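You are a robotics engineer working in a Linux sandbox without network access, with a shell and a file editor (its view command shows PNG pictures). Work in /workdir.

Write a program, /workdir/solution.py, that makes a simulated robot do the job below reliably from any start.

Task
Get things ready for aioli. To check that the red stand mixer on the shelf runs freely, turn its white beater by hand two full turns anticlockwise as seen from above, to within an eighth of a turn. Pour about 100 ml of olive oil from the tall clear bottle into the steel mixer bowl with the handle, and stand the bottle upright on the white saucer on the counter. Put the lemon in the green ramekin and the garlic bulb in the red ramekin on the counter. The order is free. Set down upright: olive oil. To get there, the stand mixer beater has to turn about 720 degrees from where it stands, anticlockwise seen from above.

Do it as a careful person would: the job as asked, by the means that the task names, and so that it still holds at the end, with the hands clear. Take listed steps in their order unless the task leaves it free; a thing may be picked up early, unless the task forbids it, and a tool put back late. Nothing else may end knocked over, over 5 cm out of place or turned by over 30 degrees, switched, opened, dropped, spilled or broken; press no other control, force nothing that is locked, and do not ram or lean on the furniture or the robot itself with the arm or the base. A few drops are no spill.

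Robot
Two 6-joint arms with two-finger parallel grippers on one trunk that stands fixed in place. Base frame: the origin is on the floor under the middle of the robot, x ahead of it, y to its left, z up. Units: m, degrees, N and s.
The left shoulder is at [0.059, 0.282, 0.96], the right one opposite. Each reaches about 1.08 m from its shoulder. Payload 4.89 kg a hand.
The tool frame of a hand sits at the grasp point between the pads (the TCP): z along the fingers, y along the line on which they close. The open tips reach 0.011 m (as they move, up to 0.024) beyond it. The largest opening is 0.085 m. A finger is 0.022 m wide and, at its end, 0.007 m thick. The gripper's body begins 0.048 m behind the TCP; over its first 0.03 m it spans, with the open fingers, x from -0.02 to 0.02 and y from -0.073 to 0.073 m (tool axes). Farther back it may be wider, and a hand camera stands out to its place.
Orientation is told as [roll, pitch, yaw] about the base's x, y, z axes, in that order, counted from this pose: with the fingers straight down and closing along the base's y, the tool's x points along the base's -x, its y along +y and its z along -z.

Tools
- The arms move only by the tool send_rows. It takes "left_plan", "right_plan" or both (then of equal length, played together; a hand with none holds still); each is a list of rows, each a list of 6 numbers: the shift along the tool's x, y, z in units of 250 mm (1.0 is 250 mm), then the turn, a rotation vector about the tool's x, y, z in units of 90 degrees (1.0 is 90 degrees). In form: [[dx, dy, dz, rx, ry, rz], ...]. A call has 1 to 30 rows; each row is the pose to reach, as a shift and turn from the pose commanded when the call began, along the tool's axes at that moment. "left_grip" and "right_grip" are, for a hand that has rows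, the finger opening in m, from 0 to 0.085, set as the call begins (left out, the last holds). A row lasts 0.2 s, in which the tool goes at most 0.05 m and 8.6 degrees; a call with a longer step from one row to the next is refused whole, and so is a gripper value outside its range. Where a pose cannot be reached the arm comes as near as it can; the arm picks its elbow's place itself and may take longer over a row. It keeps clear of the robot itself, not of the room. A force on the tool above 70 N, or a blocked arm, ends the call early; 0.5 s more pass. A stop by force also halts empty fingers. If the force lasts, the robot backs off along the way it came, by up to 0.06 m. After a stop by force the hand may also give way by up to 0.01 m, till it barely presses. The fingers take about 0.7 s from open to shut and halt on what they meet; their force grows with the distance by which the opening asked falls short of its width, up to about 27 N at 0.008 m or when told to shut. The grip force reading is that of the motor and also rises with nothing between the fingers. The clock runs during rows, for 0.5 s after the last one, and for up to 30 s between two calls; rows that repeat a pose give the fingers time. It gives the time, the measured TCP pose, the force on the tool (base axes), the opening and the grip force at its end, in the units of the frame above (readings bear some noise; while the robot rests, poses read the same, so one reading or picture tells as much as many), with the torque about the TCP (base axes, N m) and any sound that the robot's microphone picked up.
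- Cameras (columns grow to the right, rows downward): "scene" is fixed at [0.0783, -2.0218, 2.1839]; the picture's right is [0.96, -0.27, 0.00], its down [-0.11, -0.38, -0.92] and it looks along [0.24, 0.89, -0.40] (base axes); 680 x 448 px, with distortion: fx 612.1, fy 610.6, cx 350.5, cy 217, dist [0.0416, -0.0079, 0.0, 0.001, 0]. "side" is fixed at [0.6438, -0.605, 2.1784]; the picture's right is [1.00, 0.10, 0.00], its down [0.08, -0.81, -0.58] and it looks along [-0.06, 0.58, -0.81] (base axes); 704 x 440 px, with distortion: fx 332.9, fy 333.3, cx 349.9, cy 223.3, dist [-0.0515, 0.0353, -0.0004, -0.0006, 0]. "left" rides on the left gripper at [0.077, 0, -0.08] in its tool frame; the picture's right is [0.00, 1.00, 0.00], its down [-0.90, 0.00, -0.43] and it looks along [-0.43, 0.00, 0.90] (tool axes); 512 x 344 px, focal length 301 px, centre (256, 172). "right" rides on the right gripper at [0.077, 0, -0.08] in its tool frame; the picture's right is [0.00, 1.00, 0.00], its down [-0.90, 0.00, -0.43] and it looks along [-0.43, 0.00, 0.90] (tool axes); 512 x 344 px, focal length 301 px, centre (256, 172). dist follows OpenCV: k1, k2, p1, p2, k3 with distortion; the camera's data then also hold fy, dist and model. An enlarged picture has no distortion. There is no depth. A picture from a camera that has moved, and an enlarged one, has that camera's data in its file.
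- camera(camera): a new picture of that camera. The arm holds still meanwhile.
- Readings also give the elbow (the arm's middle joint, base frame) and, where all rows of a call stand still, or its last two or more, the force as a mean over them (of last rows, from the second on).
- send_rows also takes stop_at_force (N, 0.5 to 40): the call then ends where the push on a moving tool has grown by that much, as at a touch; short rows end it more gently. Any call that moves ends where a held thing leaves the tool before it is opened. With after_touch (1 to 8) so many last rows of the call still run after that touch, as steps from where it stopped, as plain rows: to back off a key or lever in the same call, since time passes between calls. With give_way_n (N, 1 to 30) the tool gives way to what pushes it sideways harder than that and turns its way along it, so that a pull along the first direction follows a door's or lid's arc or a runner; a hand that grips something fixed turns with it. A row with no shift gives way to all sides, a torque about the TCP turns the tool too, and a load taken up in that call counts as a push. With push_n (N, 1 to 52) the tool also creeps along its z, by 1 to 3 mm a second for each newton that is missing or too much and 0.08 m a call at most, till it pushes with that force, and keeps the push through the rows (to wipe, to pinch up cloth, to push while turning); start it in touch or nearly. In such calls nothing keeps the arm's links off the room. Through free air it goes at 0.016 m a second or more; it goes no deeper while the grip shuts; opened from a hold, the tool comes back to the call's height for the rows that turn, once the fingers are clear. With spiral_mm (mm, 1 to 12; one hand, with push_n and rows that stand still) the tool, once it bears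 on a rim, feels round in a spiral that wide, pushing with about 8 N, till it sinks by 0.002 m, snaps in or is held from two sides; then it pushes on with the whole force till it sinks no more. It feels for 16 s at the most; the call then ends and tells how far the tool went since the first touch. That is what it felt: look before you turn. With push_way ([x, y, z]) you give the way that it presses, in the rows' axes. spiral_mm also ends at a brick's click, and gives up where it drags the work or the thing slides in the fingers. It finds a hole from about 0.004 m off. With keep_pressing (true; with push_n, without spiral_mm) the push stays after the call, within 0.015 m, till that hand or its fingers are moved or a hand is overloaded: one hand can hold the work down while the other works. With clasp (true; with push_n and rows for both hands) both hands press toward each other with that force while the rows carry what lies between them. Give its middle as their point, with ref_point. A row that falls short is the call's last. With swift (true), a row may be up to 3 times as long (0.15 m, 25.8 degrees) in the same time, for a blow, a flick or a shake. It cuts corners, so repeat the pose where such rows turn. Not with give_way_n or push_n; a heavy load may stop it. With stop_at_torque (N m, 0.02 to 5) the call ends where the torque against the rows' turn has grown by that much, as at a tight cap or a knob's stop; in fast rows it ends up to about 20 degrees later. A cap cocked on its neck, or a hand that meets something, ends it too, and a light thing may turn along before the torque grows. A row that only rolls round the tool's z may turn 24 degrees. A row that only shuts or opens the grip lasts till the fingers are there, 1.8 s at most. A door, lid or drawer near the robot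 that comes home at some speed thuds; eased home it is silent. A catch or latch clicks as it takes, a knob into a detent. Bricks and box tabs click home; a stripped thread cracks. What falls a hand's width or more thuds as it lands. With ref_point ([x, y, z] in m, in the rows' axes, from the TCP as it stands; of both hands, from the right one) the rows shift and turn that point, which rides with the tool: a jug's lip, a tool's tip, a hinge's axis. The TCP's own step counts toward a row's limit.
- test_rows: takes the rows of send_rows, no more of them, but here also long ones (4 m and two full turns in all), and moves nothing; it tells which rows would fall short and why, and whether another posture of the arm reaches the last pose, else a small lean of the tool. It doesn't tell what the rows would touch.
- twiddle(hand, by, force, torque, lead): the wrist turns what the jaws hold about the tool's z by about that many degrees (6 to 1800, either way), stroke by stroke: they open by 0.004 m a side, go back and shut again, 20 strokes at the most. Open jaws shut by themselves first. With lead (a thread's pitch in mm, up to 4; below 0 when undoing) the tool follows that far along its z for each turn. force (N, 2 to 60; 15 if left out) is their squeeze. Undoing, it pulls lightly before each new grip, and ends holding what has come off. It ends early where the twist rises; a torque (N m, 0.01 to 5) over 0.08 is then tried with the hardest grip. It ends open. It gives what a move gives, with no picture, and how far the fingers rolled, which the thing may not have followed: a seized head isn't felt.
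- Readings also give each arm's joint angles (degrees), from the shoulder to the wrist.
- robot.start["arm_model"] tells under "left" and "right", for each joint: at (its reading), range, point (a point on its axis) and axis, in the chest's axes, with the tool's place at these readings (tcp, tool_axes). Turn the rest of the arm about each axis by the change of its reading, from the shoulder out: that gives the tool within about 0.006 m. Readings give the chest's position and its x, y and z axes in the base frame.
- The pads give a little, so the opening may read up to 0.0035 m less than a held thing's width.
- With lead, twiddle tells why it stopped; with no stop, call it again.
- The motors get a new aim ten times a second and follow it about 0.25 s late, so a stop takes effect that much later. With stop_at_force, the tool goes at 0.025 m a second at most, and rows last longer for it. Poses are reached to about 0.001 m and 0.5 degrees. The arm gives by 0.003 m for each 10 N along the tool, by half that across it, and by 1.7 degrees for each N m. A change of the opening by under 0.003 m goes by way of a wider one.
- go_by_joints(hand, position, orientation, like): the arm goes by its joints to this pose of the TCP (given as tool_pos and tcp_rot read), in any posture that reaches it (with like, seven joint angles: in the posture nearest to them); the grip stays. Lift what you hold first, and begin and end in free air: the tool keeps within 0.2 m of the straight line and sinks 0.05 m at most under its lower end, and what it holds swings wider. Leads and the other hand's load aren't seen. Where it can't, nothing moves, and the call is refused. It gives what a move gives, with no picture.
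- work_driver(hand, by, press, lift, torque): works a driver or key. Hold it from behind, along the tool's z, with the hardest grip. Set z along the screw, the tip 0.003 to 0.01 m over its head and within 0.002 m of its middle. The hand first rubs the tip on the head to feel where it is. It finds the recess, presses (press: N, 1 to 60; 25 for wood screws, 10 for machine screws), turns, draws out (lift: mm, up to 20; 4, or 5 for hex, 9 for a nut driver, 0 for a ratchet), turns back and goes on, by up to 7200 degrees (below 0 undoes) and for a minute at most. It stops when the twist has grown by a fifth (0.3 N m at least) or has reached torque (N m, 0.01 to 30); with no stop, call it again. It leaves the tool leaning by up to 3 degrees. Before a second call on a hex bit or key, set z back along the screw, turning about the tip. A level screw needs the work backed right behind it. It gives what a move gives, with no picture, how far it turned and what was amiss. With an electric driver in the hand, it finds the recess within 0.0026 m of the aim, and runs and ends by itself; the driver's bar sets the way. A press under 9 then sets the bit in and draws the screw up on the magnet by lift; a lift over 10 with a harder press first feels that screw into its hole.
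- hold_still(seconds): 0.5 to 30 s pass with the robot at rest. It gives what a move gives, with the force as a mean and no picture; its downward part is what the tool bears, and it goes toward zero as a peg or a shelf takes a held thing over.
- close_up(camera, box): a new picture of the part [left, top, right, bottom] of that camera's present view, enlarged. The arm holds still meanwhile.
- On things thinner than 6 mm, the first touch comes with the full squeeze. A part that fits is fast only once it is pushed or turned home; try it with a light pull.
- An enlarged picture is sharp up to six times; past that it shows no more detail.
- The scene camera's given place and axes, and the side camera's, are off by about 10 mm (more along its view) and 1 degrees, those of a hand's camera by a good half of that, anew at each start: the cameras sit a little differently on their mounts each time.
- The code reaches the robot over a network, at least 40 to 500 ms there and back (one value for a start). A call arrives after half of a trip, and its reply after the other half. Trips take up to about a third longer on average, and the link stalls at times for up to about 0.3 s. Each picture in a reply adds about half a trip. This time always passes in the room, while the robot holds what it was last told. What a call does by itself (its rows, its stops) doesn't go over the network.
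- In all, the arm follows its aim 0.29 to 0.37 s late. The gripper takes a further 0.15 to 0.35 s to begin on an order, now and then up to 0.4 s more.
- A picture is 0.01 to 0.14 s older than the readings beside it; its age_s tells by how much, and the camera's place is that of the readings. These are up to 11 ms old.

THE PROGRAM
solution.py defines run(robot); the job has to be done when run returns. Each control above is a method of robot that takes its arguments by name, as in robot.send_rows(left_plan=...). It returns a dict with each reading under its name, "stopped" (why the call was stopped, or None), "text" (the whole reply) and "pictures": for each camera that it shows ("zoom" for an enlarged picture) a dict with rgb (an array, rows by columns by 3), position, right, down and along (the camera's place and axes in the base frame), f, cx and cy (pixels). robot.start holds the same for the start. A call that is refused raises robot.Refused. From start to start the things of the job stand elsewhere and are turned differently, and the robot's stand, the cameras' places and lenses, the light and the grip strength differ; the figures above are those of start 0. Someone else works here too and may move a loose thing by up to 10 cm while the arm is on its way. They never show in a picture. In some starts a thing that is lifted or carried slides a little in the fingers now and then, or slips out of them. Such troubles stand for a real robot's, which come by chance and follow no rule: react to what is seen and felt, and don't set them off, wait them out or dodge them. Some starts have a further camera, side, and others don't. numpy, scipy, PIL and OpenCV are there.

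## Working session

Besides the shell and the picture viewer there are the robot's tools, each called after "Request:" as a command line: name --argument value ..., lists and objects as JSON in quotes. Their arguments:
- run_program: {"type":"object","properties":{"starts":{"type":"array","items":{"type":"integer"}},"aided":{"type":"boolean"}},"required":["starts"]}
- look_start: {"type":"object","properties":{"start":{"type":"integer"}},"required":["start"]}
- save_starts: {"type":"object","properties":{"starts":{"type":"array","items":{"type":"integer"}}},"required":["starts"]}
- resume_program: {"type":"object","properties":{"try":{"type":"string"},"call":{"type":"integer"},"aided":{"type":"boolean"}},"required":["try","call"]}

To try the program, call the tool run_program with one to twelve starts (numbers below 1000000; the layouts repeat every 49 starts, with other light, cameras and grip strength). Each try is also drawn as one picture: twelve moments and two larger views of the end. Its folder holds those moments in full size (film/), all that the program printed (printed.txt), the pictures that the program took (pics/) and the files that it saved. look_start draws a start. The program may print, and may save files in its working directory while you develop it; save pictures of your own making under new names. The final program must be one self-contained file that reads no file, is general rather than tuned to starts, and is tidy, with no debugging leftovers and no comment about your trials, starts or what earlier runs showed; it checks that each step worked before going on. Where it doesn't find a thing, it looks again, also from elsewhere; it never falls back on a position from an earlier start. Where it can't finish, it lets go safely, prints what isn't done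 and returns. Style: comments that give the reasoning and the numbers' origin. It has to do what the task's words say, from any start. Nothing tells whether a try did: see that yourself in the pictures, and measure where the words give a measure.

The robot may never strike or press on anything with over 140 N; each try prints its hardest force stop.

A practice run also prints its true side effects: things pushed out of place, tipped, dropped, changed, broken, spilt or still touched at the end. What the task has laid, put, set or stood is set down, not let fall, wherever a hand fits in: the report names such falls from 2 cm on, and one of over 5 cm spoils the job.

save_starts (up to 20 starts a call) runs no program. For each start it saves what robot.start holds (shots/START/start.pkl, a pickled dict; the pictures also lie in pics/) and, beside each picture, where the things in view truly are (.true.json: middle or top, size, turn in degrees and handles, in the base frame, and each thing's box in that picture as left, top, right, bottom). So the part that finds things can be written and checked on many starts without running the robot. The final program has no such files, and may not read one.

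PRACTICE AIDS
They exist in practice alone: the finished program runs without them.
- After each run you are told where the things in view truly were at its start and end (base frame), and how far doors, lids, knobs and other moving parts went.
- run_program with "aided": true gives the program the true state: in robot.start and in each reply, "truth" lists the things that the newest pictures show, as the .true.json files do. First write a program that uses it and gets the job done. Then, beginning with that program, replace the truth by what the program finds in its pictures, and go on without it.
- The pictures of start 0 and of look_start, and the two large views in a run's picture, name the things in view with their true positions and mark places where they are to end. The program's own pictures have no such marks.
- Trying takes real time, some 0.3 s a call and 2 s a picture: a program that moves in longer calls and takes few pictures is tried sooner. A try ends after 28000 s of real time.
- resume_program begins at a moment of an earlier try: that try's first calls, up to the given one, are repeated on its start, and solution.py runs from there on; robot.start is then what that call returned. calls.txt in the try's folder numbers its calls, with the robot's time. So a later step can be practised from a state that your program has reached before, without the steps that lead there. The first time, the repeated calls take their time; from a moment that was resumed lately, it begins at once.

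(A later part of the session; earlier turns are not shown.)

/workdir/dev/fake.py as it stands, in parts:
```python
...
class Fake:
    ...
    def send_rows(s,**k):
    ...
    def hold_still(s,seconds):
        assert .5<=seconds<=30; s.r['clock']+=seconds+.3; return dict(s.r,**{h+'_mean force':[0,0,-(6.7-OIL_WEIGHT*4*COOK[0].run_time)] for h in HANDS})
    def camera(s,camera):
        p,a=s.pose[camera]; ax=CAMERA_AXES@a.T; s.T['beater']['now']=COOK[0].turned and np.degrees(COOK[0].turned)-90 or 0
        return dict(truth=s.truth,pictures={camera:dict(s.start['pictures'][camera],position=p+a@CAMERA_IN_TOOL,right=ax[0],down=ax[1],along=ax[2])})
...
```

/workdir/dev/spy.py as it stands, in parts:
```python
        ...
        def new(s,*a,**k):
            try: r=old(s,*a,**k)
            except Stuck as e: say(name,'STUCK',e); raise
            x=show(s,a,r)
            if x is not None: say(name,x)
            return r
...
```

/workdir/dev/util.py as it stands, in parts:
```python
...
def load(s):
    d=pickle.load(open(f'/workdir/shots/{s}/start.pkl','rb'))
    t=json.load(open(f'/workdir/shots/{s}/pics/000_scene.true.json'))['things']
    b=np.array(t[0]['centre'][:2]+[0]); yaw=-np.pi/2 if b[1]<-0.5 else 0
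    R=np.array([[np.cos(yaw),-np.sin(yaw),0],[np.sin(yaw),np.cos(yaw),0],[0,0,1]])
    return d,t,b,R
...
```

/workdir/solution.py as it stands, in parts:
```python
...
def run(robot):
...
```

View /workdir/runs/023_start170/film.png

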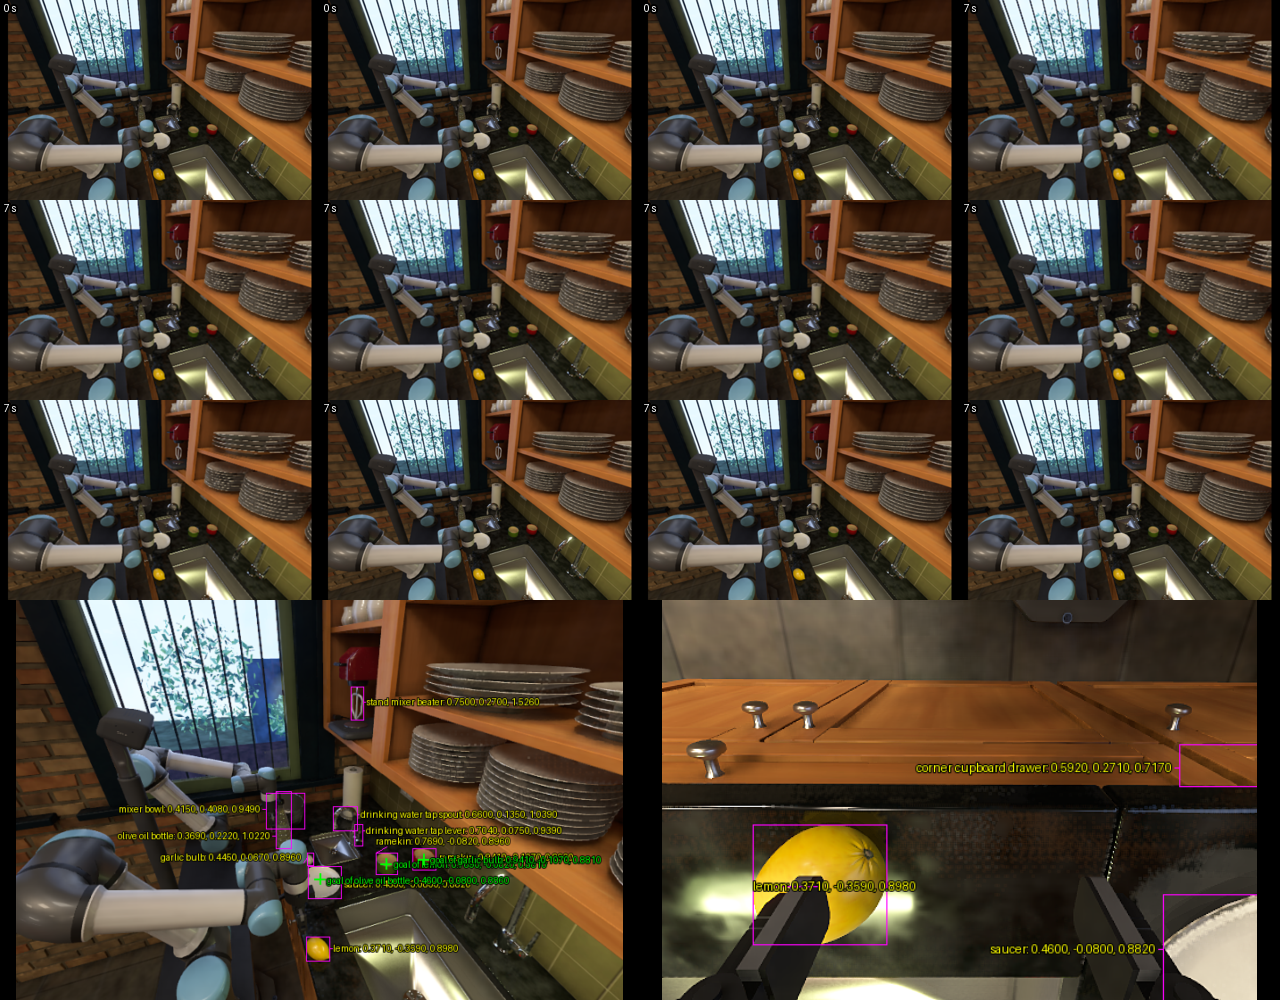

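```bash
cd /workdir; for r in 011_start23 012_start72 015_start23 016_start23 017_start23; do echo "=== $r"; cat runs/$r/printed.txt | head -40; wc -l runs/$r/calls.txt; done; ls dev/exp*.py; python3 - <<'E'
import pickle
s=pickle.load(open('shots/23/start.pkl','rb'))
for k,v in s.items():
    if k not in('pictures','arm_model','text','truth'): print(k,v)
print(s.get('text'))
E
cat shots/23/pics/000_left.true.json 2>/dev/null | head -60; ls shots/23 shots/23/pics
```

```text
=== 011_start23
   moved bowl [0.414 0.407 0.948] -> [0.315 0.408 0.95 ] 4 t 13.0  dist [0.22, 0.7]
   moved bowl [0.318 0.411 0.949] -> [0.408 0.414 1.33 ] 42 t 37.8 survey dist [0.35, 0.7]
   moved bowl [0.407 0.416 1.333] -> [0.575 0.272 1.369] 47 t 55.6 survey dist [0.1, 0.71]
   moved bowl [0.575 0.272 1.368] -> [0.406 0.418 1.333] 43 t 59.8 survey dist [0.26, 0.61]
   moved bowl [0.407 0.417 1.334] -> [0.235 0.494 1.258] 21 t 69.1 survey dist [0.15, 0.71]
   moved bowl [0.235 0.494 1.259] -> [0.407 0.417 1.333] 43 t 72.6 survey dist [0.23, 0.79]
   moved bowl [0.408 0.416 1.332] -> [0.312 0.407 1.24 ] 21 t 88.0 bottle dist [0.24, 0.71]
   moved bowl [0.311 0.407 1.239] -> [0.41  0.414 1.332] 44 t 90.8 bottle dist [0.13, 0.7]
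   moved bowl [0.41  0.414 1.332] -> [0.4   0.395 1.326] 32 t 100.5 bowl dist [0.17, 0.71]
   moved bowl [0.4   0.394 1.326] -> [0.498 0.262 1.255] 11 t 104.4 bowl dist [0.04, 0.68]
   moved bowl [0.498 0.262 1.255] -> [0.585 0.237 1.321] 22 t 106.8 beater far dist [0.13, 0.57]
   stopped: stopped in row 7 (left hand): the force on the tool passed its limit at 76 N (the readings are from after the  106.8
Traceback (most recent call last):
  File "solution.py", line 517, in go
    self.travel(hand, self.world.joints[hand], q, lambda states: states,
    ~~~~~~~~~~~^^^^^^^^^^^^^^^^^^^^^^^^^^^^^^^^^^^^^^^^^^^^^^^^^^^^^^^^^
  File "solution.py", line 510, in travel
    raise Stuck(stopped)
<run_path>.Stuck: stopped in row 7 (left hand): the force on the tool passed its limit at 76 N (the readings are from after the stop); the commanded pose is now the measured one
None real 283 sim 106.8
   moved bowl [0.585 0.237 1.321] -> [0.584 0.252 1.314] 20 t 113.7 beater far dist [0.17, 0.58]
   moved bowl [0.584 0.252 1.314] -> [0.581 0.254 1.288] 22 t 115.7 beater far dist [0.16, 0.59]
   stopped: stopped in row 6 (left hand): the force on the tool passed its limit at 86 N (the readings are from after the  115.7
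Traceback (most recent call last):
  File "solution.py", line 517, in go
    self.travel(hand, self.world.joints[hand], q, lambda states: states,
    ~~~~~~~~~~~^^^^^^^^^^^^^^^^^^^^^^^^^^^^^^^^^^^^^^^^^^^^^^^^^^^^^^^^^
  File "solution.py", line 510, in travel
    raise Stuck(stopped)
<run_path>.Stuck: stopped in row 6 (left hand): the force on the tool passed its limit at 86 N (the readings are from after the stop); the commanded pose is now the measured one
None real 302 sim 115.7
   moved bowl [0.581 0.254 1.288] -> [0.405 0.409 1.325] 48 t 124.4 beater far dist [0.24, 0.59]
   in hand lemon [-0.  0.  5.] tilt 1 w 0.054 t 154.6
   in hand lemon [-1.  1.  5.] tilt 61 w 0.054 t 162.2
   moved bowl [0.41  0.404 1.324] -> [0.412 0.404 1.319] 50 t 166.6 other dist [0.15, 0.72]
PLACE lemon right tilts [ 30. -30.] plan z 0.924 over 0.01 True 0.0536
89 runs/011_start23/calls.txt
=== 012_start72
Cannot go on: the left arm fell short of its goal
Not done: turn the beater
Not done: put the lemon in the green ramekin
Not done: put the garlic in the red ramekin
Not done: pour the oil and stand the bottle on the saucer
9 runs/012_start72/calls.txt
=== 015_start23
start [0.3275, 0.2856, 0.9644] [-0.1, 0.0, 0.0] 0.0466 0.0 [0.2, 0.4, -6.7] [-0.63, 0.52, 0.0] None [([0.369, 0.222, 1.022], 0), ([0.414, 0.405, 0.951], 4)]
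still [0.327, 0.2851, 0.9626] [-0.8, 0.3, -0.2] 0.0477 0.1 [0.2, -0.5, -5.4] [-0.6, 0.42, -0.01] None [([0.369, 0.222, 1.022], 0), ([0.414, 0.405, 0.948], 3)]
up [0.3272, 0.2847, 0.9739] [-1.0, 0.6, -0.2] 0.049 0.1 [-0.3, 0.1, -5.8] [-0.62, 0.51, 0.0] None [([0.369, 0.222, 1.022], 0), ([0.414, 0.406, 0.96], 4)]
up [0.3272, 0.2852, 0.9855] [-1.2, 0.8, -0.1] 0.0504 0.0 [0.3, -0.1, -7.0] [-0.69, 0.55, 0.02] None [([0.369, 0.222, 1.022], 0), ([0.415, 0.407, 0.972], 4)]
up [0.3268, 0.285, 0.9984] [-1.0, 0.7, -0.1] 0.0515 0.0 [-0.4, 0.0, -5.5] [-0.66, 0.5, -0.03] None [([0.369, 0.222, 1.022], 0), ([0.414, 0.407, 0.985], 4)]
up [0.3262, 0.285, 1.0103] [-1.1, 0.8, -0.1] 0.0524 0.1 [0.4, 0.8, -5.6] [-0.65, 0.49, 0.03] None [([0.369, 0.222, 1.022], 0), ([0.414, 0.408, 0.998], 4)]
up [0.327, 0.285, 1.0225] [-1.1, 0.8, -0.1] 0.0533 0.1 [0.6, -0.5, -6.2] [-0.61, 0.53, 0.01] None [([0.369, 0.222, 1.022], 0), ([0.415, 0.408, 1.01], 4)]
14 runs/015_start23/calls.txt
=== 016_start23
shut [0.327, 0.2852, 0.9629] 0.0501 31.9 [0.3, -0.5, -6.2] [-0.63, 0.51, 0.0] None [([0.415, 0.407, 0.948], 4)]
wait [0.327, 0.2852, 0.9625] 0.0521 31.6 [-0.6, 0.4, -6.4] [-0.67, 0.5, -0.03] None [([0.415, 0.408, 0.949], 4)]
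up [0.3271, 0.2851, 0.9747] 0.0527 31.7 [0.5, 0.7, -5.6] [-0.63, 0.48, -0.04] None [([0.415, 0.408, 0.962], 4)]
wait [0.327, 0.2851, 0.9746] 0.059 31.3 [-0.1, 0.3, -4.9] [-0.66, 0.51, 0.03] None [([0.417, 0.411, 0.967], 5)]
open [0.3269, 0.2844, 0.9728] 0.0624 0.1 [-0.4, -0.1, -5.9] [-0.68, 0.5, 0.03] None [([0.418, 0.412, 0.964], 5)]
wait [0.3272, 0.2849, 0.9732] 0.0685 0.1 [1.2, 0.6, -5.6] [-0.66, 0.52, -0.01] None [([0.419, 0.415, 0.968], 7)]
shut [0.3274, 0.2847, 0.9728] 0.0678 31.2 [-0.7, 0.6, -5.7] [-0.62, 0.47, -0.04] None [([0.42, 0.414, 0.966], 6)]
open [0.3274, 0.2845, 0.9729] 0.0678 0.0 [-0.6, -0.9, -5.8] [-0.64, 0.47, 0.0] None [([0.42, 0.414, 0.966], 6)]
shut [0.3273, 0.2847, 0.9727] 0.066 30.9 [0.9, 0.8, -7.3] [-0.93, 0.8, 0.14] None [([0.42, 0.413, 0.964], 5)]
open [0.3272, 0.2848, 0.9728] 0.0665 0.0 [-0.3, 0.7, -6.0] [-0.69, 0.57, 0.0] None [([0.421, 0.412, 0.964], 5)]
up [0.3274, 0.2856, 0.9869] 0.0665 0.0 [-0.3, 0.2, -5.0] [-0.68, 0.58, 0.02] None [([0.421, 0.413, 0.982], 6)]
22 runs/016_start23/calls.txt
=== 017_start23
up [0.3275, 0.2851, 0.9772] 0.048 0.0 [0.4, -0.4, -6.3] [-0.61, 0.53, 0.0] None
wait [0.3273, 0.2854, 0.9772] 0.0627 0.0 [-0.4, 0.9, -5.8] [-0.67, 0.51, -0.01] None
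wait [0.3276, 0.2854, 0.9772] 0.0692 0.1 [0.0, -0.4, -6.2] [-0.64, 0.56, -0.01] None
wait [0.3274, 0.2854, 0.9772] 0.066 0.0 [1.9, 1.8, -8.4] [-1.69, 1.68, 0.59] None
wait [0.3273, 0.2854, 0.9773] 0.0639 0.0 [-0.3, 0.2, -5.0] [-0.7, 0.53, -0.02] None
wait [0.3273, 0.2854, 0.9772] 0.0606 0.1 [0.7, -0.1, -6.0] [-0.63, 0.56, -0.01] None
wait [0.3273, 0.2854, 0.9772] 0.0565 0.0 [-0.2, 0.2, -6.6] [-0.59, 0.56, 0.03] None
wait [0.3273, 0.2854, 0.9772] 0.0565 0.1 [-0.7, 0.0, -5.5] [-0.57, 0.62, 0.0] None
wait [0.329, 0.2845, 0.9879] 0.0377 0.1 [-1.2, -5.7, -4.2] [-0.06, 0.13, -0.21] stopped (left hand): the force on the tool passed its limit at 70 N (the readings are from after the stop); the commanded pose is now the measured one
wait [0.3333, 0.2871, 0.9959] 0.036 0.1 [0.0, -0.7, -0.6] [-0.08, 0.13, -0.01] stopped (left hand): the force on the tool passed its limit at 70 N (the readings are from after the stop); the commanded pose is now the measured one
back [0.3089, 0.2875, 0.9967] 0.036 0.0 [-0.5, -2.2, 1.9] [-0.21, -0.16, -0.18] None
12 runs/017_start23/calls.txt
dev/exp1.py
dev/exp2.py
dev/exp3.py
dev/exp4.py
dev/exp5.py
stopped None
clock 0.0
left_tool_pos [0.3275, 0.2856, 0.9644]
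left_tcp_rot [-0.1, 0.0, 0.0]
left_wrist_force [0.2, 0.4, -6.7]
left_ft_torque [-0.63, 0.52, 0.0]
left_gripper_width 0.0466
left_finger_force 0.0
left_joint angles [0.0, -28.6, 0.0, 137.5, 108.9, 89.9, 0.0]
left_elbow [-0.1457, 0.4122, 1.3337]
right_tool_pos [0.3274, -0.2857, 0.9642]
right_tcp_rot [0.0, 0.0, 0.0]
right_wrist_force [-0.1, 0.3, -0.5]
right_ft_torque [0.0, 0.01, 0.0]
right_gripper_width 0.0852
right_finger_force 0.1
right_joint angles [0.0, -28.6, 0.0, 137.5, 108.9, 90.0, 0.0]
right_elbow [-0.1418, -0.4134, 1.3334]
chest position [0.0002, 0.0002, 0.9601]
chest axes [[1.0, 0.0, -0.0001], [0.0, 1.0, -0.0001], [0.0001, 0.0001, 1.0]]
clock: 0.0
left_tool_pos: [0.3275, 0.2856, 0.9644]
left_tcp_rot: [-0.1, 0.0, 0.0]
left_wrist_force: [0.2, 0.4, -6.7]
left_ft_torque: [-0.63, 0.52, 0.0]
left_gripper_width: 0.0466
left_finger_force: 0.0
left_joint angles: [0.0, -28.6, 0.0, 137.5, 108.9, 89.9, 0.0]
left_elbow: [-0.1457, 0.4122, 1.3337]
right_tool_pos: [0.3274, -0.2857, 0.9642]
right_tcp_rot: [0.0, 0.0, 0.0]
right_wrist_force: [-0.1, 0.3, -0.5]
right_ft_torque: [0.0, 0.01, 0.0]
right_gripper_width: 0.0852
right_finger_force: 0.1
right_joint angles: [0.0, -28.6, 0.0, 137.5, 108.9, 90.0, 0.0]
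right_elbow: [-0.1418, -0.4134, 1.3334]
chest position: [0.0002, 0.0002, 0.9601]
chest axes: [[1.0, 0.0, -0.0001], [0.0, 1.0, -0.0001], [0.0001, 0.0001, 1.0]]
{"time_s": 0.0, "things": [{"name": "stand mixer beater", "centre": [0.75, 0.27, 1.526], "moves": "turns", "axis": [0.0, 0.0, 1.0], "pivot": [0.75, 0.27, 1.583], "now": 0.0, "shut_open": [0.0, 180.0]}, {"name": "olive oil bottle", "centre": [0.369, 0.222, 1.022], "size": [0.069, 0.069, 0.305], "yaw": -84.0, "tilt": 0, "foot_top_z": [0.87, 1.175], "box": [10, 179, 220, 344]}, {"name": "mixer bowl", "centre": [0.414, 0.405, 0.951], "size": [0.237, 0.2, 0.15], "yaw": 83.0, "tilt": 4, "foot_top_z": [0.867, 1.035], "handles": [[0.428, 0.515, 0.982]], "box": [283, 205, 512, 344]}, {"name": "saucer", "centre": [0.46, -0.08, 0.882], "size": [0.176, 0.176, 0.025], "yaw": -90.0, "tilt": 0, "foot_top_z": [0.87, 0.895]}, {"name": "lemon", "centre": [0.371, -0.359, 0.898], "size": [0.084, 0.058, 0.057], "yaw": 131.0, "tilt": 0, "foot_top_z": [0.87, 0.927]}, {"name": "ramekin", "centre": [0.769, -0.082, 0.896], "size": [0.092, 0.092, 0.052], "yaw": 169.0, "tilt": 0, "foot_top_z": [0.87, 0.922]}, {"name": "garlic bulb", "centre": [0.445, 0.067, 0.896], "size": [0.056, 0.056, 0.051], "yaw": -138.0, "tilt": 0, "foot_top_z": [0.87, 0.921], "box": [0, 285, 22, 342]}, {"name": "ramekin", "centre": [0.941, -0.107, 0.896], "size": [0.092, 0.092, 0.052], "yaw": 87.0, "tilt": 0, "foot_top_z": [0.87, 0.922]}, {"name": "corner cupboard drawer", "centre": [0.592, 0.271, 0.717], "handles": [[0.343, 0.271, 0.742]], "moves": "slides", "axis": [-1.0, 0.0, 0.0], "now": 0.0, "shut_open": [0.0, 0.47], "box": [0, 120, 512, 161]}, {"name": "drinking water tap spout", "centre": [0.66, 0.135, 1.039], "handles": [[0.605, 0.135, 1.012]], "moves": "turns",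 "axis": [0.0, 0.0, 1.0], "pivot": [0.704, 0.135, 0.96], "now": 0.0, "shut_open": [0.0, 60.0]}, {"name": "drinking water tap lever", "centre": [0.704, 0.075, 0.939], "handles": [[0.704, 0.07, 1.005]], "moves": "turns", "axis": [0.0, -1.0, 0.0], "pivot": [0.704, 0.089, 0.92], "now": 0.0, "shut_open": [0.0, 40.0]}]}shots/23:
pics
start.pkl

shots/23/pics:
000_left.json
000_left.png
000_left.true.json
000_right.json
000_right.png
000_right.true.json
000_scene.json
000_scene.png
000_scene.true.json
000_side.json
000_side.png
000_side.true.json
```

```bash
cd /workdir; python3 - <<'E'
from PIL import Image
ims=[Image.open(f'runs/023_start170/pics/000_{c}.png').convert('RGB') for c in ('left','side','scene')]
print([i.size for i in ims])
W=Image.new('RGB',(1400,1000))
W.paste(ims[0].resize((700,470)),(0,0)); W.paste(ims[1].resize((700,438)),(700,0)); W.paste(ims[2].resize((700,461)),(0,500))
W.save('pics/s170_start.png')
E
for i in 3 4 5; do echo "--- exp$i"; cat dev/exp$i.py | head -70; done
```

```text
[(512, 344), (704, 440), (680, 448)]
--- exp3
GRIP_HEIGHT=0.085
def bottle_axes(heading,pitch,flip=1):
    return tool_axes(flip*level(heading+np.pi/2),np.cos(pitch)*level(heading)-np.sin(pitch)*UP)
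def bottle_balls(axes):
    h=np.array([0.03,0.065,0.1,0.135,0.17,0.205,0.245,0.275,0.3]); r=np.array([0.04,0.037,0.037,0.032,0.025,0.017,0.019,0.008,0.008])
    return np.column_stack([((h-GRIP_HEIGHT)[:,None]*UP)@axes,r])
def carry(D,hand,pitch,p,heading):
    def J(s): return inverse(hand,s[...,:3],bottle_axes(s[...,3],pitch))
    p0,a0=D.commanded[hand]; s0=np.array([*p0,np.arctan2(a0[1,2],a0[0,2])]); s1=np.array([*p,heading])
    lo=np.minimum(s0,s1)-[.2,.2,0,.7]; hi=np.maximum(s0,s1)+[.2,.2,.2,.7]
    D.travel(hand,s0,s1,J,lambda:D.rng.uniform(lo,hi),np.array([1,1,1,.25]),0.5)
def run(robot):
    np.set_printoptions(precision=3,suppress=True)
    W,D,T=setup(robot); hand='right'; pitch=rad(22)
    D.park('left')
    def weigh(t,tag=''):
        r=D.note(robot.hold_still(seconds=t)); b=named(r['truth']).get('bottle',{})
        print(tag,r['clock'],r[hand+'_mean force'],r[hand+'_ft_torque'],r[hand+'_gripper_width'],r[hand+'_finger_force'],r[hand+'_tool_pos'],[v for k,v in r.items() if 'sound' in k or 'heard' in k]); return r
    g=rad(30); A=bottle_axes(g,pitch); p=W.things['bottle']+GRIP_HEIGHT*UP-0.003*level(g)
    D.go(hand,inverse(hand,p-0.12*level(g),A)); robot.camera(camera=hand); weigh(10,'empty')
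    D.line(hand,p-0.04*level(g),pace=0.5); robot.camera(camera=hand)
    print(D.line(hand,p,stop_at_force=5)); robot.camera(camera=hand)
    print(D.grip(hand,0)); del W.things['bottle']; W.load[hand]=bottle_balls(A)
    D.shift(hand,0.05*UP,pace=0.3); weigh(10,'lifted'); r=robot.camera(camera=hand); print(named(r['truth'])['bottle'])
    g=rad(85); A=bottle_axes(g,pitch); d=level(g-np.pi/2)
    def pose(b): return W.things['bowl']*[1,1,0]-0.225*d+np.interp(b,rad([70,115]),[1.07,1.14])[...,None]*UP, turn(np.cross(UP,d),b)@A
    carry(D,hand,pitch,pose(np.array(0.))[0],g); weigh(10,'at bowl')
    cur=0
    def tilt(b,pace=0.5):
        nonlocal cur
        s=D.follow(hand,*pose(rad(np.linspace(cur,b,300))),pace); cur=b
        if s: print(s)
    tilt(45); w0=weigh(10,'45')[hand+'_mean force'][2]
    for b in range(60,125,5):
        tilt(b); w=weigh(3,str(b))[hand+'_mean force'][2]
        r=robot.camera(camera='left'); print('     ',named(r['truth'])['bottle'])
        if w-w0>0.25: break
    robot.close_up(camera='side',box=[280,150,420,240]);robot.camera(camera=hand)
    for k in range(6):
        w=weigh(3,str(b))[hand+'_mean force'][2]
        if w-w0>0.9: break
    tilt(45); weigh(10,'45'); tilt(0); weigh(10,'0'); robot.camera(camera='left')
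    g=rad(20); p=W.things['saucer']+(GRIP_HEIGHT+0.016)*UP-0.003*level(g)
    carry(D,hand,pitch,p+0.04*UP,g); robot.camera(camera=hand)
    print(D.line(hand,p-0.015*UP,stop_at_force=5),D.pose(hand)[0],p); print(D.readings['text']); weigh(2,'down')
    D.grip(hand,OPEN); D.shift(hand,-0.12*level(g),pace=0.4); r=robot.camera(camera=hand); print(named(r['truth'])['bottle'])
--- exp4
import re
def run(robot):
    np.set_printoptions(precision=1,suppress=True)
    W,D,T=setup(robot); hand='right'; D.park('left')
    def test(Q,tag):
        p,a,_=forward(hand,Q); p0,a0=D.commanded[hand]
        rows=np.hstack([(p-p0)@a0/0.25,Rotation.from_matrix(a0.T@a).as_rotvec()/(np.pi/2)])
        t=robot.test_rows(right_plan=rows.tolist())['text']; m=re.search(r'row[s]? (\d+)',t)
        if m:
            i=int(m.group(1))-1; print(tag,np.degrees(Q[i]),round(float(W.gap(hand,Q[i])),3),t[t.find('('):][:90])
        else: print(tag,'ok',round(float(W.gap(hand,Q).min()),3))
    def byj(q):
        p,a,_=forward(hand,q); r=D.note(robot.go_by_joints(hand=hand,position=p.tolist(),orientation=Rotation.from_matrix(a@FINGERS_DOWN).as_euler('xyz',degrees=True).tolist(),like=np.insert(np.degrees(q),2,0).tolist()))
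        D.commanded[hand]=p,a; return r
    for s in(1,-1):
        for q4,q6 in((20,0),(90,0),(140,90),(180,0),(180,-90),(230,0),(-30,90)):
            q=rad([-30,-30,80,q4,s*90,q6])
            try: r=byj(q)
            except robot.Refused as e: print('refused',q4,q6,e); continue
            Q=np.tile(q,(27,1)); Q[:,4]=s*rad(np.linspace(90,168,27)); test(Q,f'{s} {q4} {q6} t={r["clock"]}')
            if q4 in(90,):
                Q[:,4]=s*rad(np.linspace(80,2,27)); test(Q,'  low')
                Q=np.tile(q,(27,1)); Q[:,2]=rad(np.linspace(86,164,27)); test(Q,'  elbow')
    q=rad([-30,-30,80,90,90,0]); byj(q)
    for q5 in(140,146,152,158,164,90,30,20,12):
        Q=np.linspace(q,rad([-30,-30,80,90,q5,0]),200); q=Q[-1]; p,a,_=forward(hand,Q); D.follow(hand,p,a); print(q5,np.degrees(W.joints[hand]))
--- exp5
GRIP_HEIGHT=0.085
def bottle_axes(heading,pitch,flip=1):
    return tool_axes(flip*level(heading+np.pi/2),np.cos(pitch)*level(heading)-np.sin(pitch)*UP)
def bottle_balls(axes):
    h=np.array([0.03,0.065,0.1,0.135,0.17,0.205,0.245,0.275,0.3]); r=np.array([0.04,0.037,0.037,0.032,0.025,0.017,0.019,0.008,0.008])
    return np.column_stack([((h-GRIP_HEIGHT)[:,None]*UP)@axes,r])
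def run(robot):
    W,D,T=setup(robot); del W.things['garlic'],W.things['lemon']
    out=[]
    for hand in HANDS:
      for wrist in(1,-1):
        for flip in(1,-1):
          best=None
          for pitch in rad([10,22,30]):
            g=rad(np.arange(-180,180,5.)); A=bottle_axes(g,pitch,flip); load=bottle_balls(A[0])
            t=np.linspace(0,0.09,4)[:,None,None]
            res=[]
            for nm,h in(('bottle',0),('saucer',0.013)):
                p=W.things[nm]+(GRIP_HEIGHT+h)*UP
                q=inverse(hand,p-t*level(g),A[None]+0*t[...,None],wrist); gp=D.gap_alone(hand,q,('bottle',)).min(0); res.append((gp.max(),int(np.degrees(g[gp.argmax()]))))
            if min(r[0] for r in res)<0: continue
            gg,s,sk,off=mesh(rad(np.arange(-180,180,10.)),[1,-1],rad([-40,-20,0,20,40]),[0,0.03])
            b=rad(np.array([55,75,95,115]))[:,None]+0*gg
            d=level(gg+s*np.pi/2+sk); R=turn(np.cross(UP,d),b)@bottle_axes(gg,pitch,flip)
            tip=W.things['bowl']*[1,1,0]-off[:,None]*d+np.interp(b,rad([55,75,95,115]),[1.21,1.14,1.085,1.055])[...,None]*UP
            p=tip-0.22*(np.sin(b)[...,None]*d+np.cos(b)[...,None]*UP)
            q=inverse(hand,p,R,wrist); gp=D.gap_alone(hand,q,('bottle',),0.069,load).min(0)
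            sc=np.minimum(gp,0.03)-0.01*np.abs(sk)-0.1*off; i=sc.argmax()
            res.append((gp[i],int(np.degrees(gg[i])),int(s[i]),int(np.degrees(sk[i])),float(off[i])))
            m=min(r[0] for r in res)
            if best is None or m>best[0]: best=(m,int(np.degrees(pitch)+.5),res)
          if best and best[0]>0: out.append((round(float(best[0]),3),hand[0],wrist,flip,best[1],[(round(float(r[0]),3),)+r[1:] for r in best[2]]))
    out.sort(reverse=True)
    print(' | '.join(f'{o[0]} {o[1]}{o[2]:+}{o[3]:+} p{o[4]}' for o in out), out[0][5] if out else '')
```

View /workdir/pics/s170_start.png

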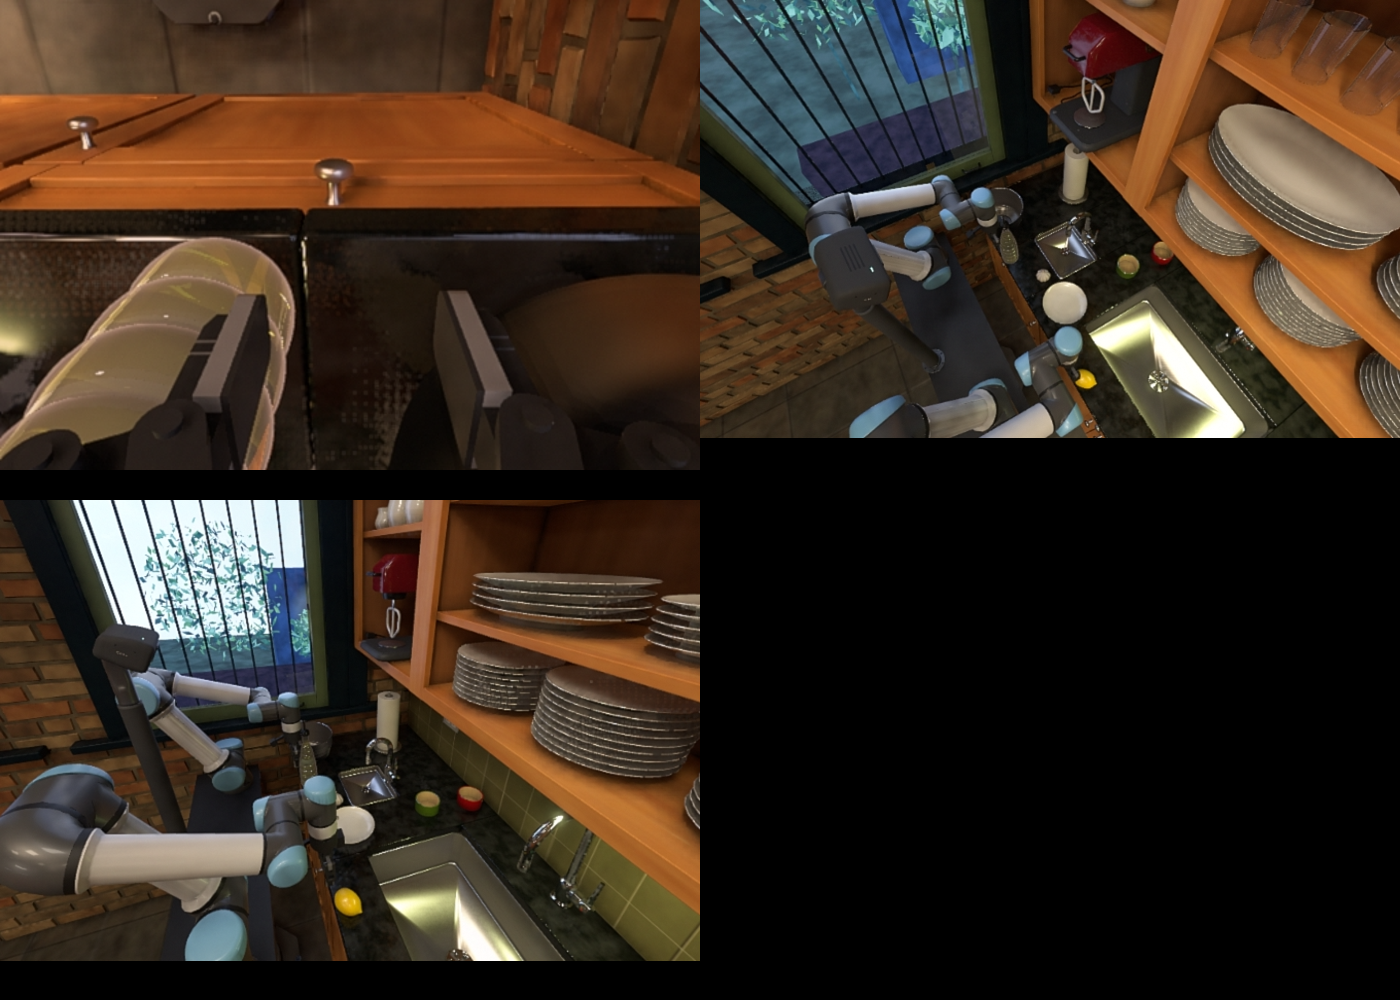

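```bash
cd /workdir; for r in 015_start23 016_start23 017_start23; do echo "=== $r"; python3 - <<E
s=open('runs/$r/solution.py').read()
print(s[s.rfind('def run('):][:2500])
E
cat runs/$r/calls.txt; ls runs/$r/pics | tr '\n' ' '; done
```

```text
=== 015_start23
def run(robot):
    def show(t,r): print(t,r['left_tool_pos'],r['left_tcp_rot'],r['left_gripper_width'],r['left_finger_force'],r['left_wrist_force'],r['left_ft_torque'],r.get('stopped'),[(x['centre'],x['tilt']) for x in r.get('truth') or [] if x['name'] in('mixer bowl','olive oil bottle')])
    show('start',robot.start)
    show('still',robot.hold_still(seconds=1))
    robot.close_up(camera='side',box=[240,190,360,290])
    robot.close_up(camera='scene',box=[230,180,350,290])
    for i in range(5):
        r=robot.send_rows(left_plan=[[0,0,-0.012*(k+1),0,0,0] for k in range(4)])
        r=dict(r,truth=robot.camera(camera='side').get('truth')); show('up',r)
    robot.close_up(camera='side',box=[240,180,360,280])

1 1.6 s hold_still
2 1.7 s close_up
3 1.8 s close_up
4 3.4 s send_rows
5 3.4 s camera
6 5.0 s send_rows
7 5.1 s camera
8 6.7 s send_rows
9 6.8 s camera
10 8.3 s send_rows
11 8.4 s camera
12 10.0 s send_rows
13 10.1 s camera
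14 10.2 s close_up
000_left.json 000_left.png 000_right.json 000_right.png 000_scene.json 000_scene.png 000_side.json 000_side.png 002_zoom.json 002_zoom.png 003_zoom.json 003_zoom.png 005_side.json 005_side.png 008_side.json 008_side.png 010_side.json 010_side.png 012_side.json 012_side.png 014_side.json 014_side.png 016_zoom.json 016_zoom.png === 016_start23
def run(robot):
    def show(t,r):
        tr=robot.camera(camera='side').get('truth')
        print(t,r['left_tool_pos'],r['left_gripper_width'],r['left_finger_force'],r['left_wrist_force'],r['left_ft_torque'],r.get('stopped'),[(x['centre'],x['tilt']) for x in tr or [] if x['name'] in('mixer bowl',)])
    still=[[0]*6]*7
    show('shut',robot.send_rows(left_plan=still,left_grip=0.0))
    show('wait',robot.hold_still(seconds=5))
    show('up',robot.send_rows(left_plan=[[0,0,-0.01*(k+1),0,0,0] for k in range(5)]))
    show('wait',robot.hold_still(seconds=20))
    show('open',robot.send_rows(left_plan=still,left_grip=0.085))
    show('wait',robot.hold_still(seconds=20))
    for i in range(2):
        show('shut',robot.send_rows(left_plan=still,left_grip=0.0))
        show('open',robot.send_rows(left_plan=still,left_grip=0.085))
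    show('up',robot.send_rows(left_plan=[[0,0,-0.01*(k+1),0,0,0] for k in range(5)]))

1 6.9 s send_rows
2 7.0 s camera
3 12.6 s hold_still
4 12.7 s camera
5 14.5 s send_rows
6 14.6 s camera
7 35.2 s hold_still
8 35.3 s camera
9 42.7 s send_rows
10 42.8 s camera
11 63.4 s hold_still
12 63.5 s camera
13 70.5 s send_rows
14 70.6 s camera
15 77.5 s send_rows
16 77.6 s camera
17 84.6 s send_rows
18 84.7 s camera
19 91.6 s send_rows
20 91.7 s camera
21 93.5 s send_rows
22 93.6 s camera
000_left.json 000_left.png 000_right.json 000_right.png 000_scene.json 000_scene.png 000_side.json 000_side.png 003_side.json 003_side.png 006_side.json 006_side.png 008_side.json 008_side.png 011_side.json 011_side.png 014_side.json 014_side.png 017_side.json 017_side.png 020_side.json 020_side.png 023_side.json 023_side.png 026_side.json 026_side.png 029_side.json 029_side.png 031_side.json 031_side.png === 017_start23
def run(robot):
    def show(t,r):
        print(t,r['left_tool_pos'],r['left_gripper_width'],r['left_finger_force'],r['left_wrist_force'],r['left_ft_torque'],r.get('stopped'))
    still=[[0]*6]*7
    show('up',robot.send_rows(left_plan=[[0,0,-0.012*(k+1),0,0,0] for k in range(5)],left_grip=0.085))
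    for i in range(10):
        r=robot.hold_still(seconds=30); show('wait',r)
        if r['left_mean force'][2]>-2: break
    robot.close_up(camera='scene',box=[240,190,350,280])
    show('back',robot.send_rows(left_plan=[[0.012*(k+1),0,0,0,0,0] for k in range(8)]))

1 1.8 s send_rows
2 32.3 s hold_still
3 62.9 s hold_still
4 93.5 s hold_still
5 124.0 s hold_still
6 154.6 s hold_still
7 185.2 s hold_still
8 215.8 s hold_still
9 229.6 s hold_still
10 230.3 s hold_still
11 230.4 s close_up
12 234.0 s send_rows
000_left.json 000_left.png 000_right.json 000_right.png 000_scene.json 000_scene.png 000_side.json 000_side.png 019_zoom.json 019_zoom.png 
```

```bash
cd /workdir; python3 - <<'E'
from PIL import Image
fs=['runs/015_start23/pics/002_zoom.png','runs/015_start23/pics/003_zoom.png','runs/015_start23/pics/016_zoom.png','runs/017_start23/pics/019_zoom.png']
W=Image.new('RGB',(1300,1000))
for i,f in enumerate(fs):
    im=Image.open(f).convert('RGB'); im=im.point(lambda v:int(255*(v/255)**0.6)); im.thumbnail((650,500)); W.paste(im,(650*(i%2),500*(i//2)))
W.save('pics/jam_zooms.png')
E
cat dev/build.sh; cat dev/spy.py | head -40
```

```text
cd /workdir; cat dev/parts/p1_geometry.py dev/parts/p2_vision.py dev/parts/p3_driver.py dev/parts/p4_job.py "$@" > solution.py

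# ---- development logging
import pickle,time,traceback
def _named(tr):
    T={}
    for x in tr or []:
        n={'olive oil bottle':'bottle','mixer bowl':'bowl','garlic bulb':'garlic','stand mixer beater':'beater'}.get(x['name'],x['name'])
        T.setdefault(n,[]).append(x)
    return T
_run=run
def run(robot):
    np.set_printoptions(precision=3,suppress=True,linewidth=200); LOG=open('log.txt','w',buffering=1); S={'pics':[],'clock':0,'truth':{},'n':0}; t0=time.time()
    def say(*a): print(f"{S['clock']:.0f}s c{S['n']} p{len(S['pics'])-1}",*a,file=LOG)
    class R:
        Refused=robot.Refused; start=robot.start
        def __getattr__(s,k):
            def f(**kw):
                r=getattr(robot,k)(**kw); S['n']+=1; S['clock']=r.get('clock',S['clock']); S['reply']=r
                if r.get('truth'): S['truth']=_named(r['truth'])
                if r.get('stopped'): say('stopped',str(r['stopped'])[:100])
                if 'thud' in r.get('text',''): say('SOUND',[l for l in r['text'].splitlines() if 'thud' in l])
                return r
            return f
    def spy(cls,name,show):
        old=getattr(cls,name)
        def new(s,*a,**k):
            try: r=old(s,*a,**k)
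            except Stuck as e: say(name,'STUCK',e); raise
            x=show(s,a,r)
            if x is not None: say(name,x)
            return r
        setattr(cls,name,new)
    def pic(s,a,r):
        S['cook']=s; W=s.world; h=a[0]; rep=a[1] if len(a)>1 else S['reply']
        S['pics'].append(dict(hand=h,pic=rep['pictures'][h],truth=rep.get('truth'),opening=dict(W.opening),joints=dict(W.joints),load=dict(W.load),clock=S['clock'],tag=''))
    spy(Cook,'picture',pic)
    spy(Cook,'find_all',lambda s,a,r:(s.world.origin,round(np.degrees(s.world.yaw),1),s.world.things,s.world.unseen,s.world.casts,'real',round(time.time()-t0)))
    spy(Cook,'find_beater',lambda s,a,r:s.world.origin)
    spy(Cook,'read_beater',lambda s,a,r:round(np.degrees(r)))
    spy(Cook,'recognise',lambda s,a,r:(a[0],bool(r)) if not r else None)
```

View /workdir/pics/jam_zooms.png

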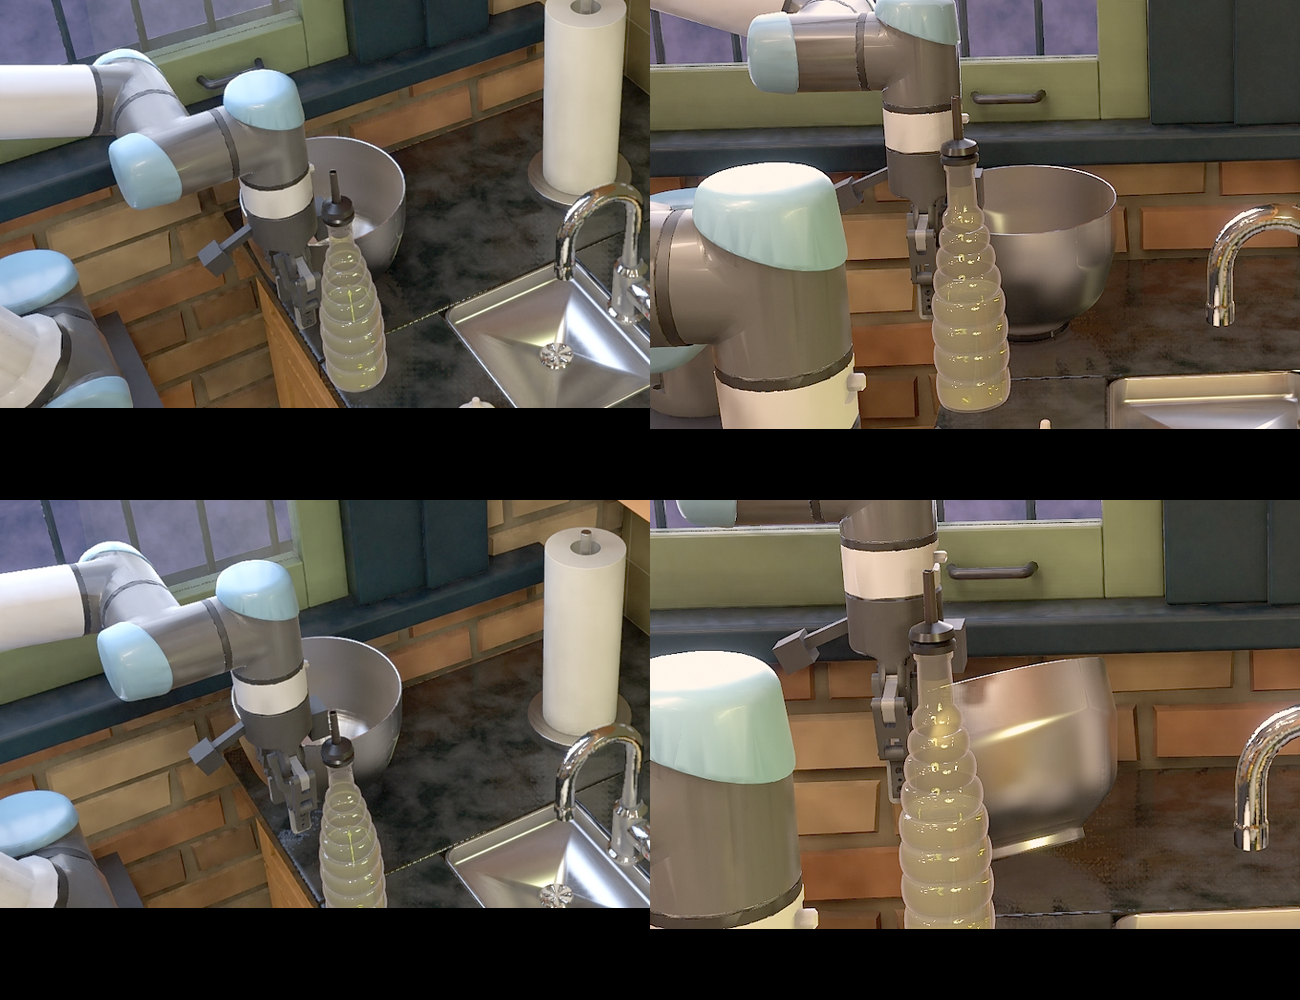

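```bash
cd /workdir; cat > dev/jam1.py <<'E'

# ---- development: ways to free a caught hand
import os, re
_run = run
def run(robot):
    if robot.start["left_gripper_width"] > 0.08:
        return _run(robot)
    m = re.findall(r'start(\d+)', os.getcwd())
    print(os.getcwd())
    k = (int(m[-1]) // 49) % 6 if m else int(abs(robot.start["pictures"]["scene"]["position"][0]) * 1e4) % 6
    print("variant", k)
    def show(t, r):
        tr = robot.camera(camera='scene').get('truth')
        print(t, r['clock'], r['left_tool_pos'], r['left_tcp_rot'], r['left_gripper_width'], r['left_wrist_force'], r['left_ft_torque'],
              (r.get('stopped') or '')[:60], [(x['centre'], x['tilt']) for x in tr or [] if x['name'] == 'mixer bowl'])
    def rows(d, n, **kw):
        d = np.array(d, float) / [250, 250, 250, 90, 90, 90]
        return robot.send_rows(left_plan=[(d * (i + 1) / n).tolist() for i in range(n)], **kw)
    show('start', robot.start)
    if k == 0:    # press lightly, slide back
        for i in range(6): show('slide', rows([5, 0, 0, 0, 0, 0], 25, push_n=15))
    if k == 1:    # press harder, slide back
        for i in range(6): show('slide', rows([5, 0, 0, 0, 0, 0], 25, push_n=35))
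    if k == 2:    # press and stay
        for i in range(8): show('press', rows([0] * 6, 30, push_n=25))
    if k == 3:    # press, twist the caught finger backward
        for i in range(6): show('twist', rows([0, 0, 0, 0, 0, -3], 25, push_n=20, ref_point=[0, -0.05, 0]))
    if k == 4:    # tip the bowl's far side down on the counter, about the rim
        ax = np.array([0.81, 0.59, 0])
        for i in range(6): show('pry', rows([0, 0, 0, *(2.5 * ax)], 25, ref_point=[-0.015, 0.045, -0.045]))
    if k == 5:    # press, slide back and away from the bowl
        for i in range(6): show('slide', rows([4, -1.5, 0, 0, 0, 0], 25, push_n=25, left_grip=0.0))
    show('open', rows([0] * 6, 8, left_grip=0.085))
    robot.close_up(camera='scene', box=[240, 190, 350, 280])
    show('up', rows([8, 0, -10, 0, 0, 0], 10))
    show('still', robot.hold_still(seconds=2))
E
sh dev/build.sh dev/jam1.py; python3 -c "import ast;ast.parse(open('/workdir/solution.py').read())"
```

```text
(no output)
```

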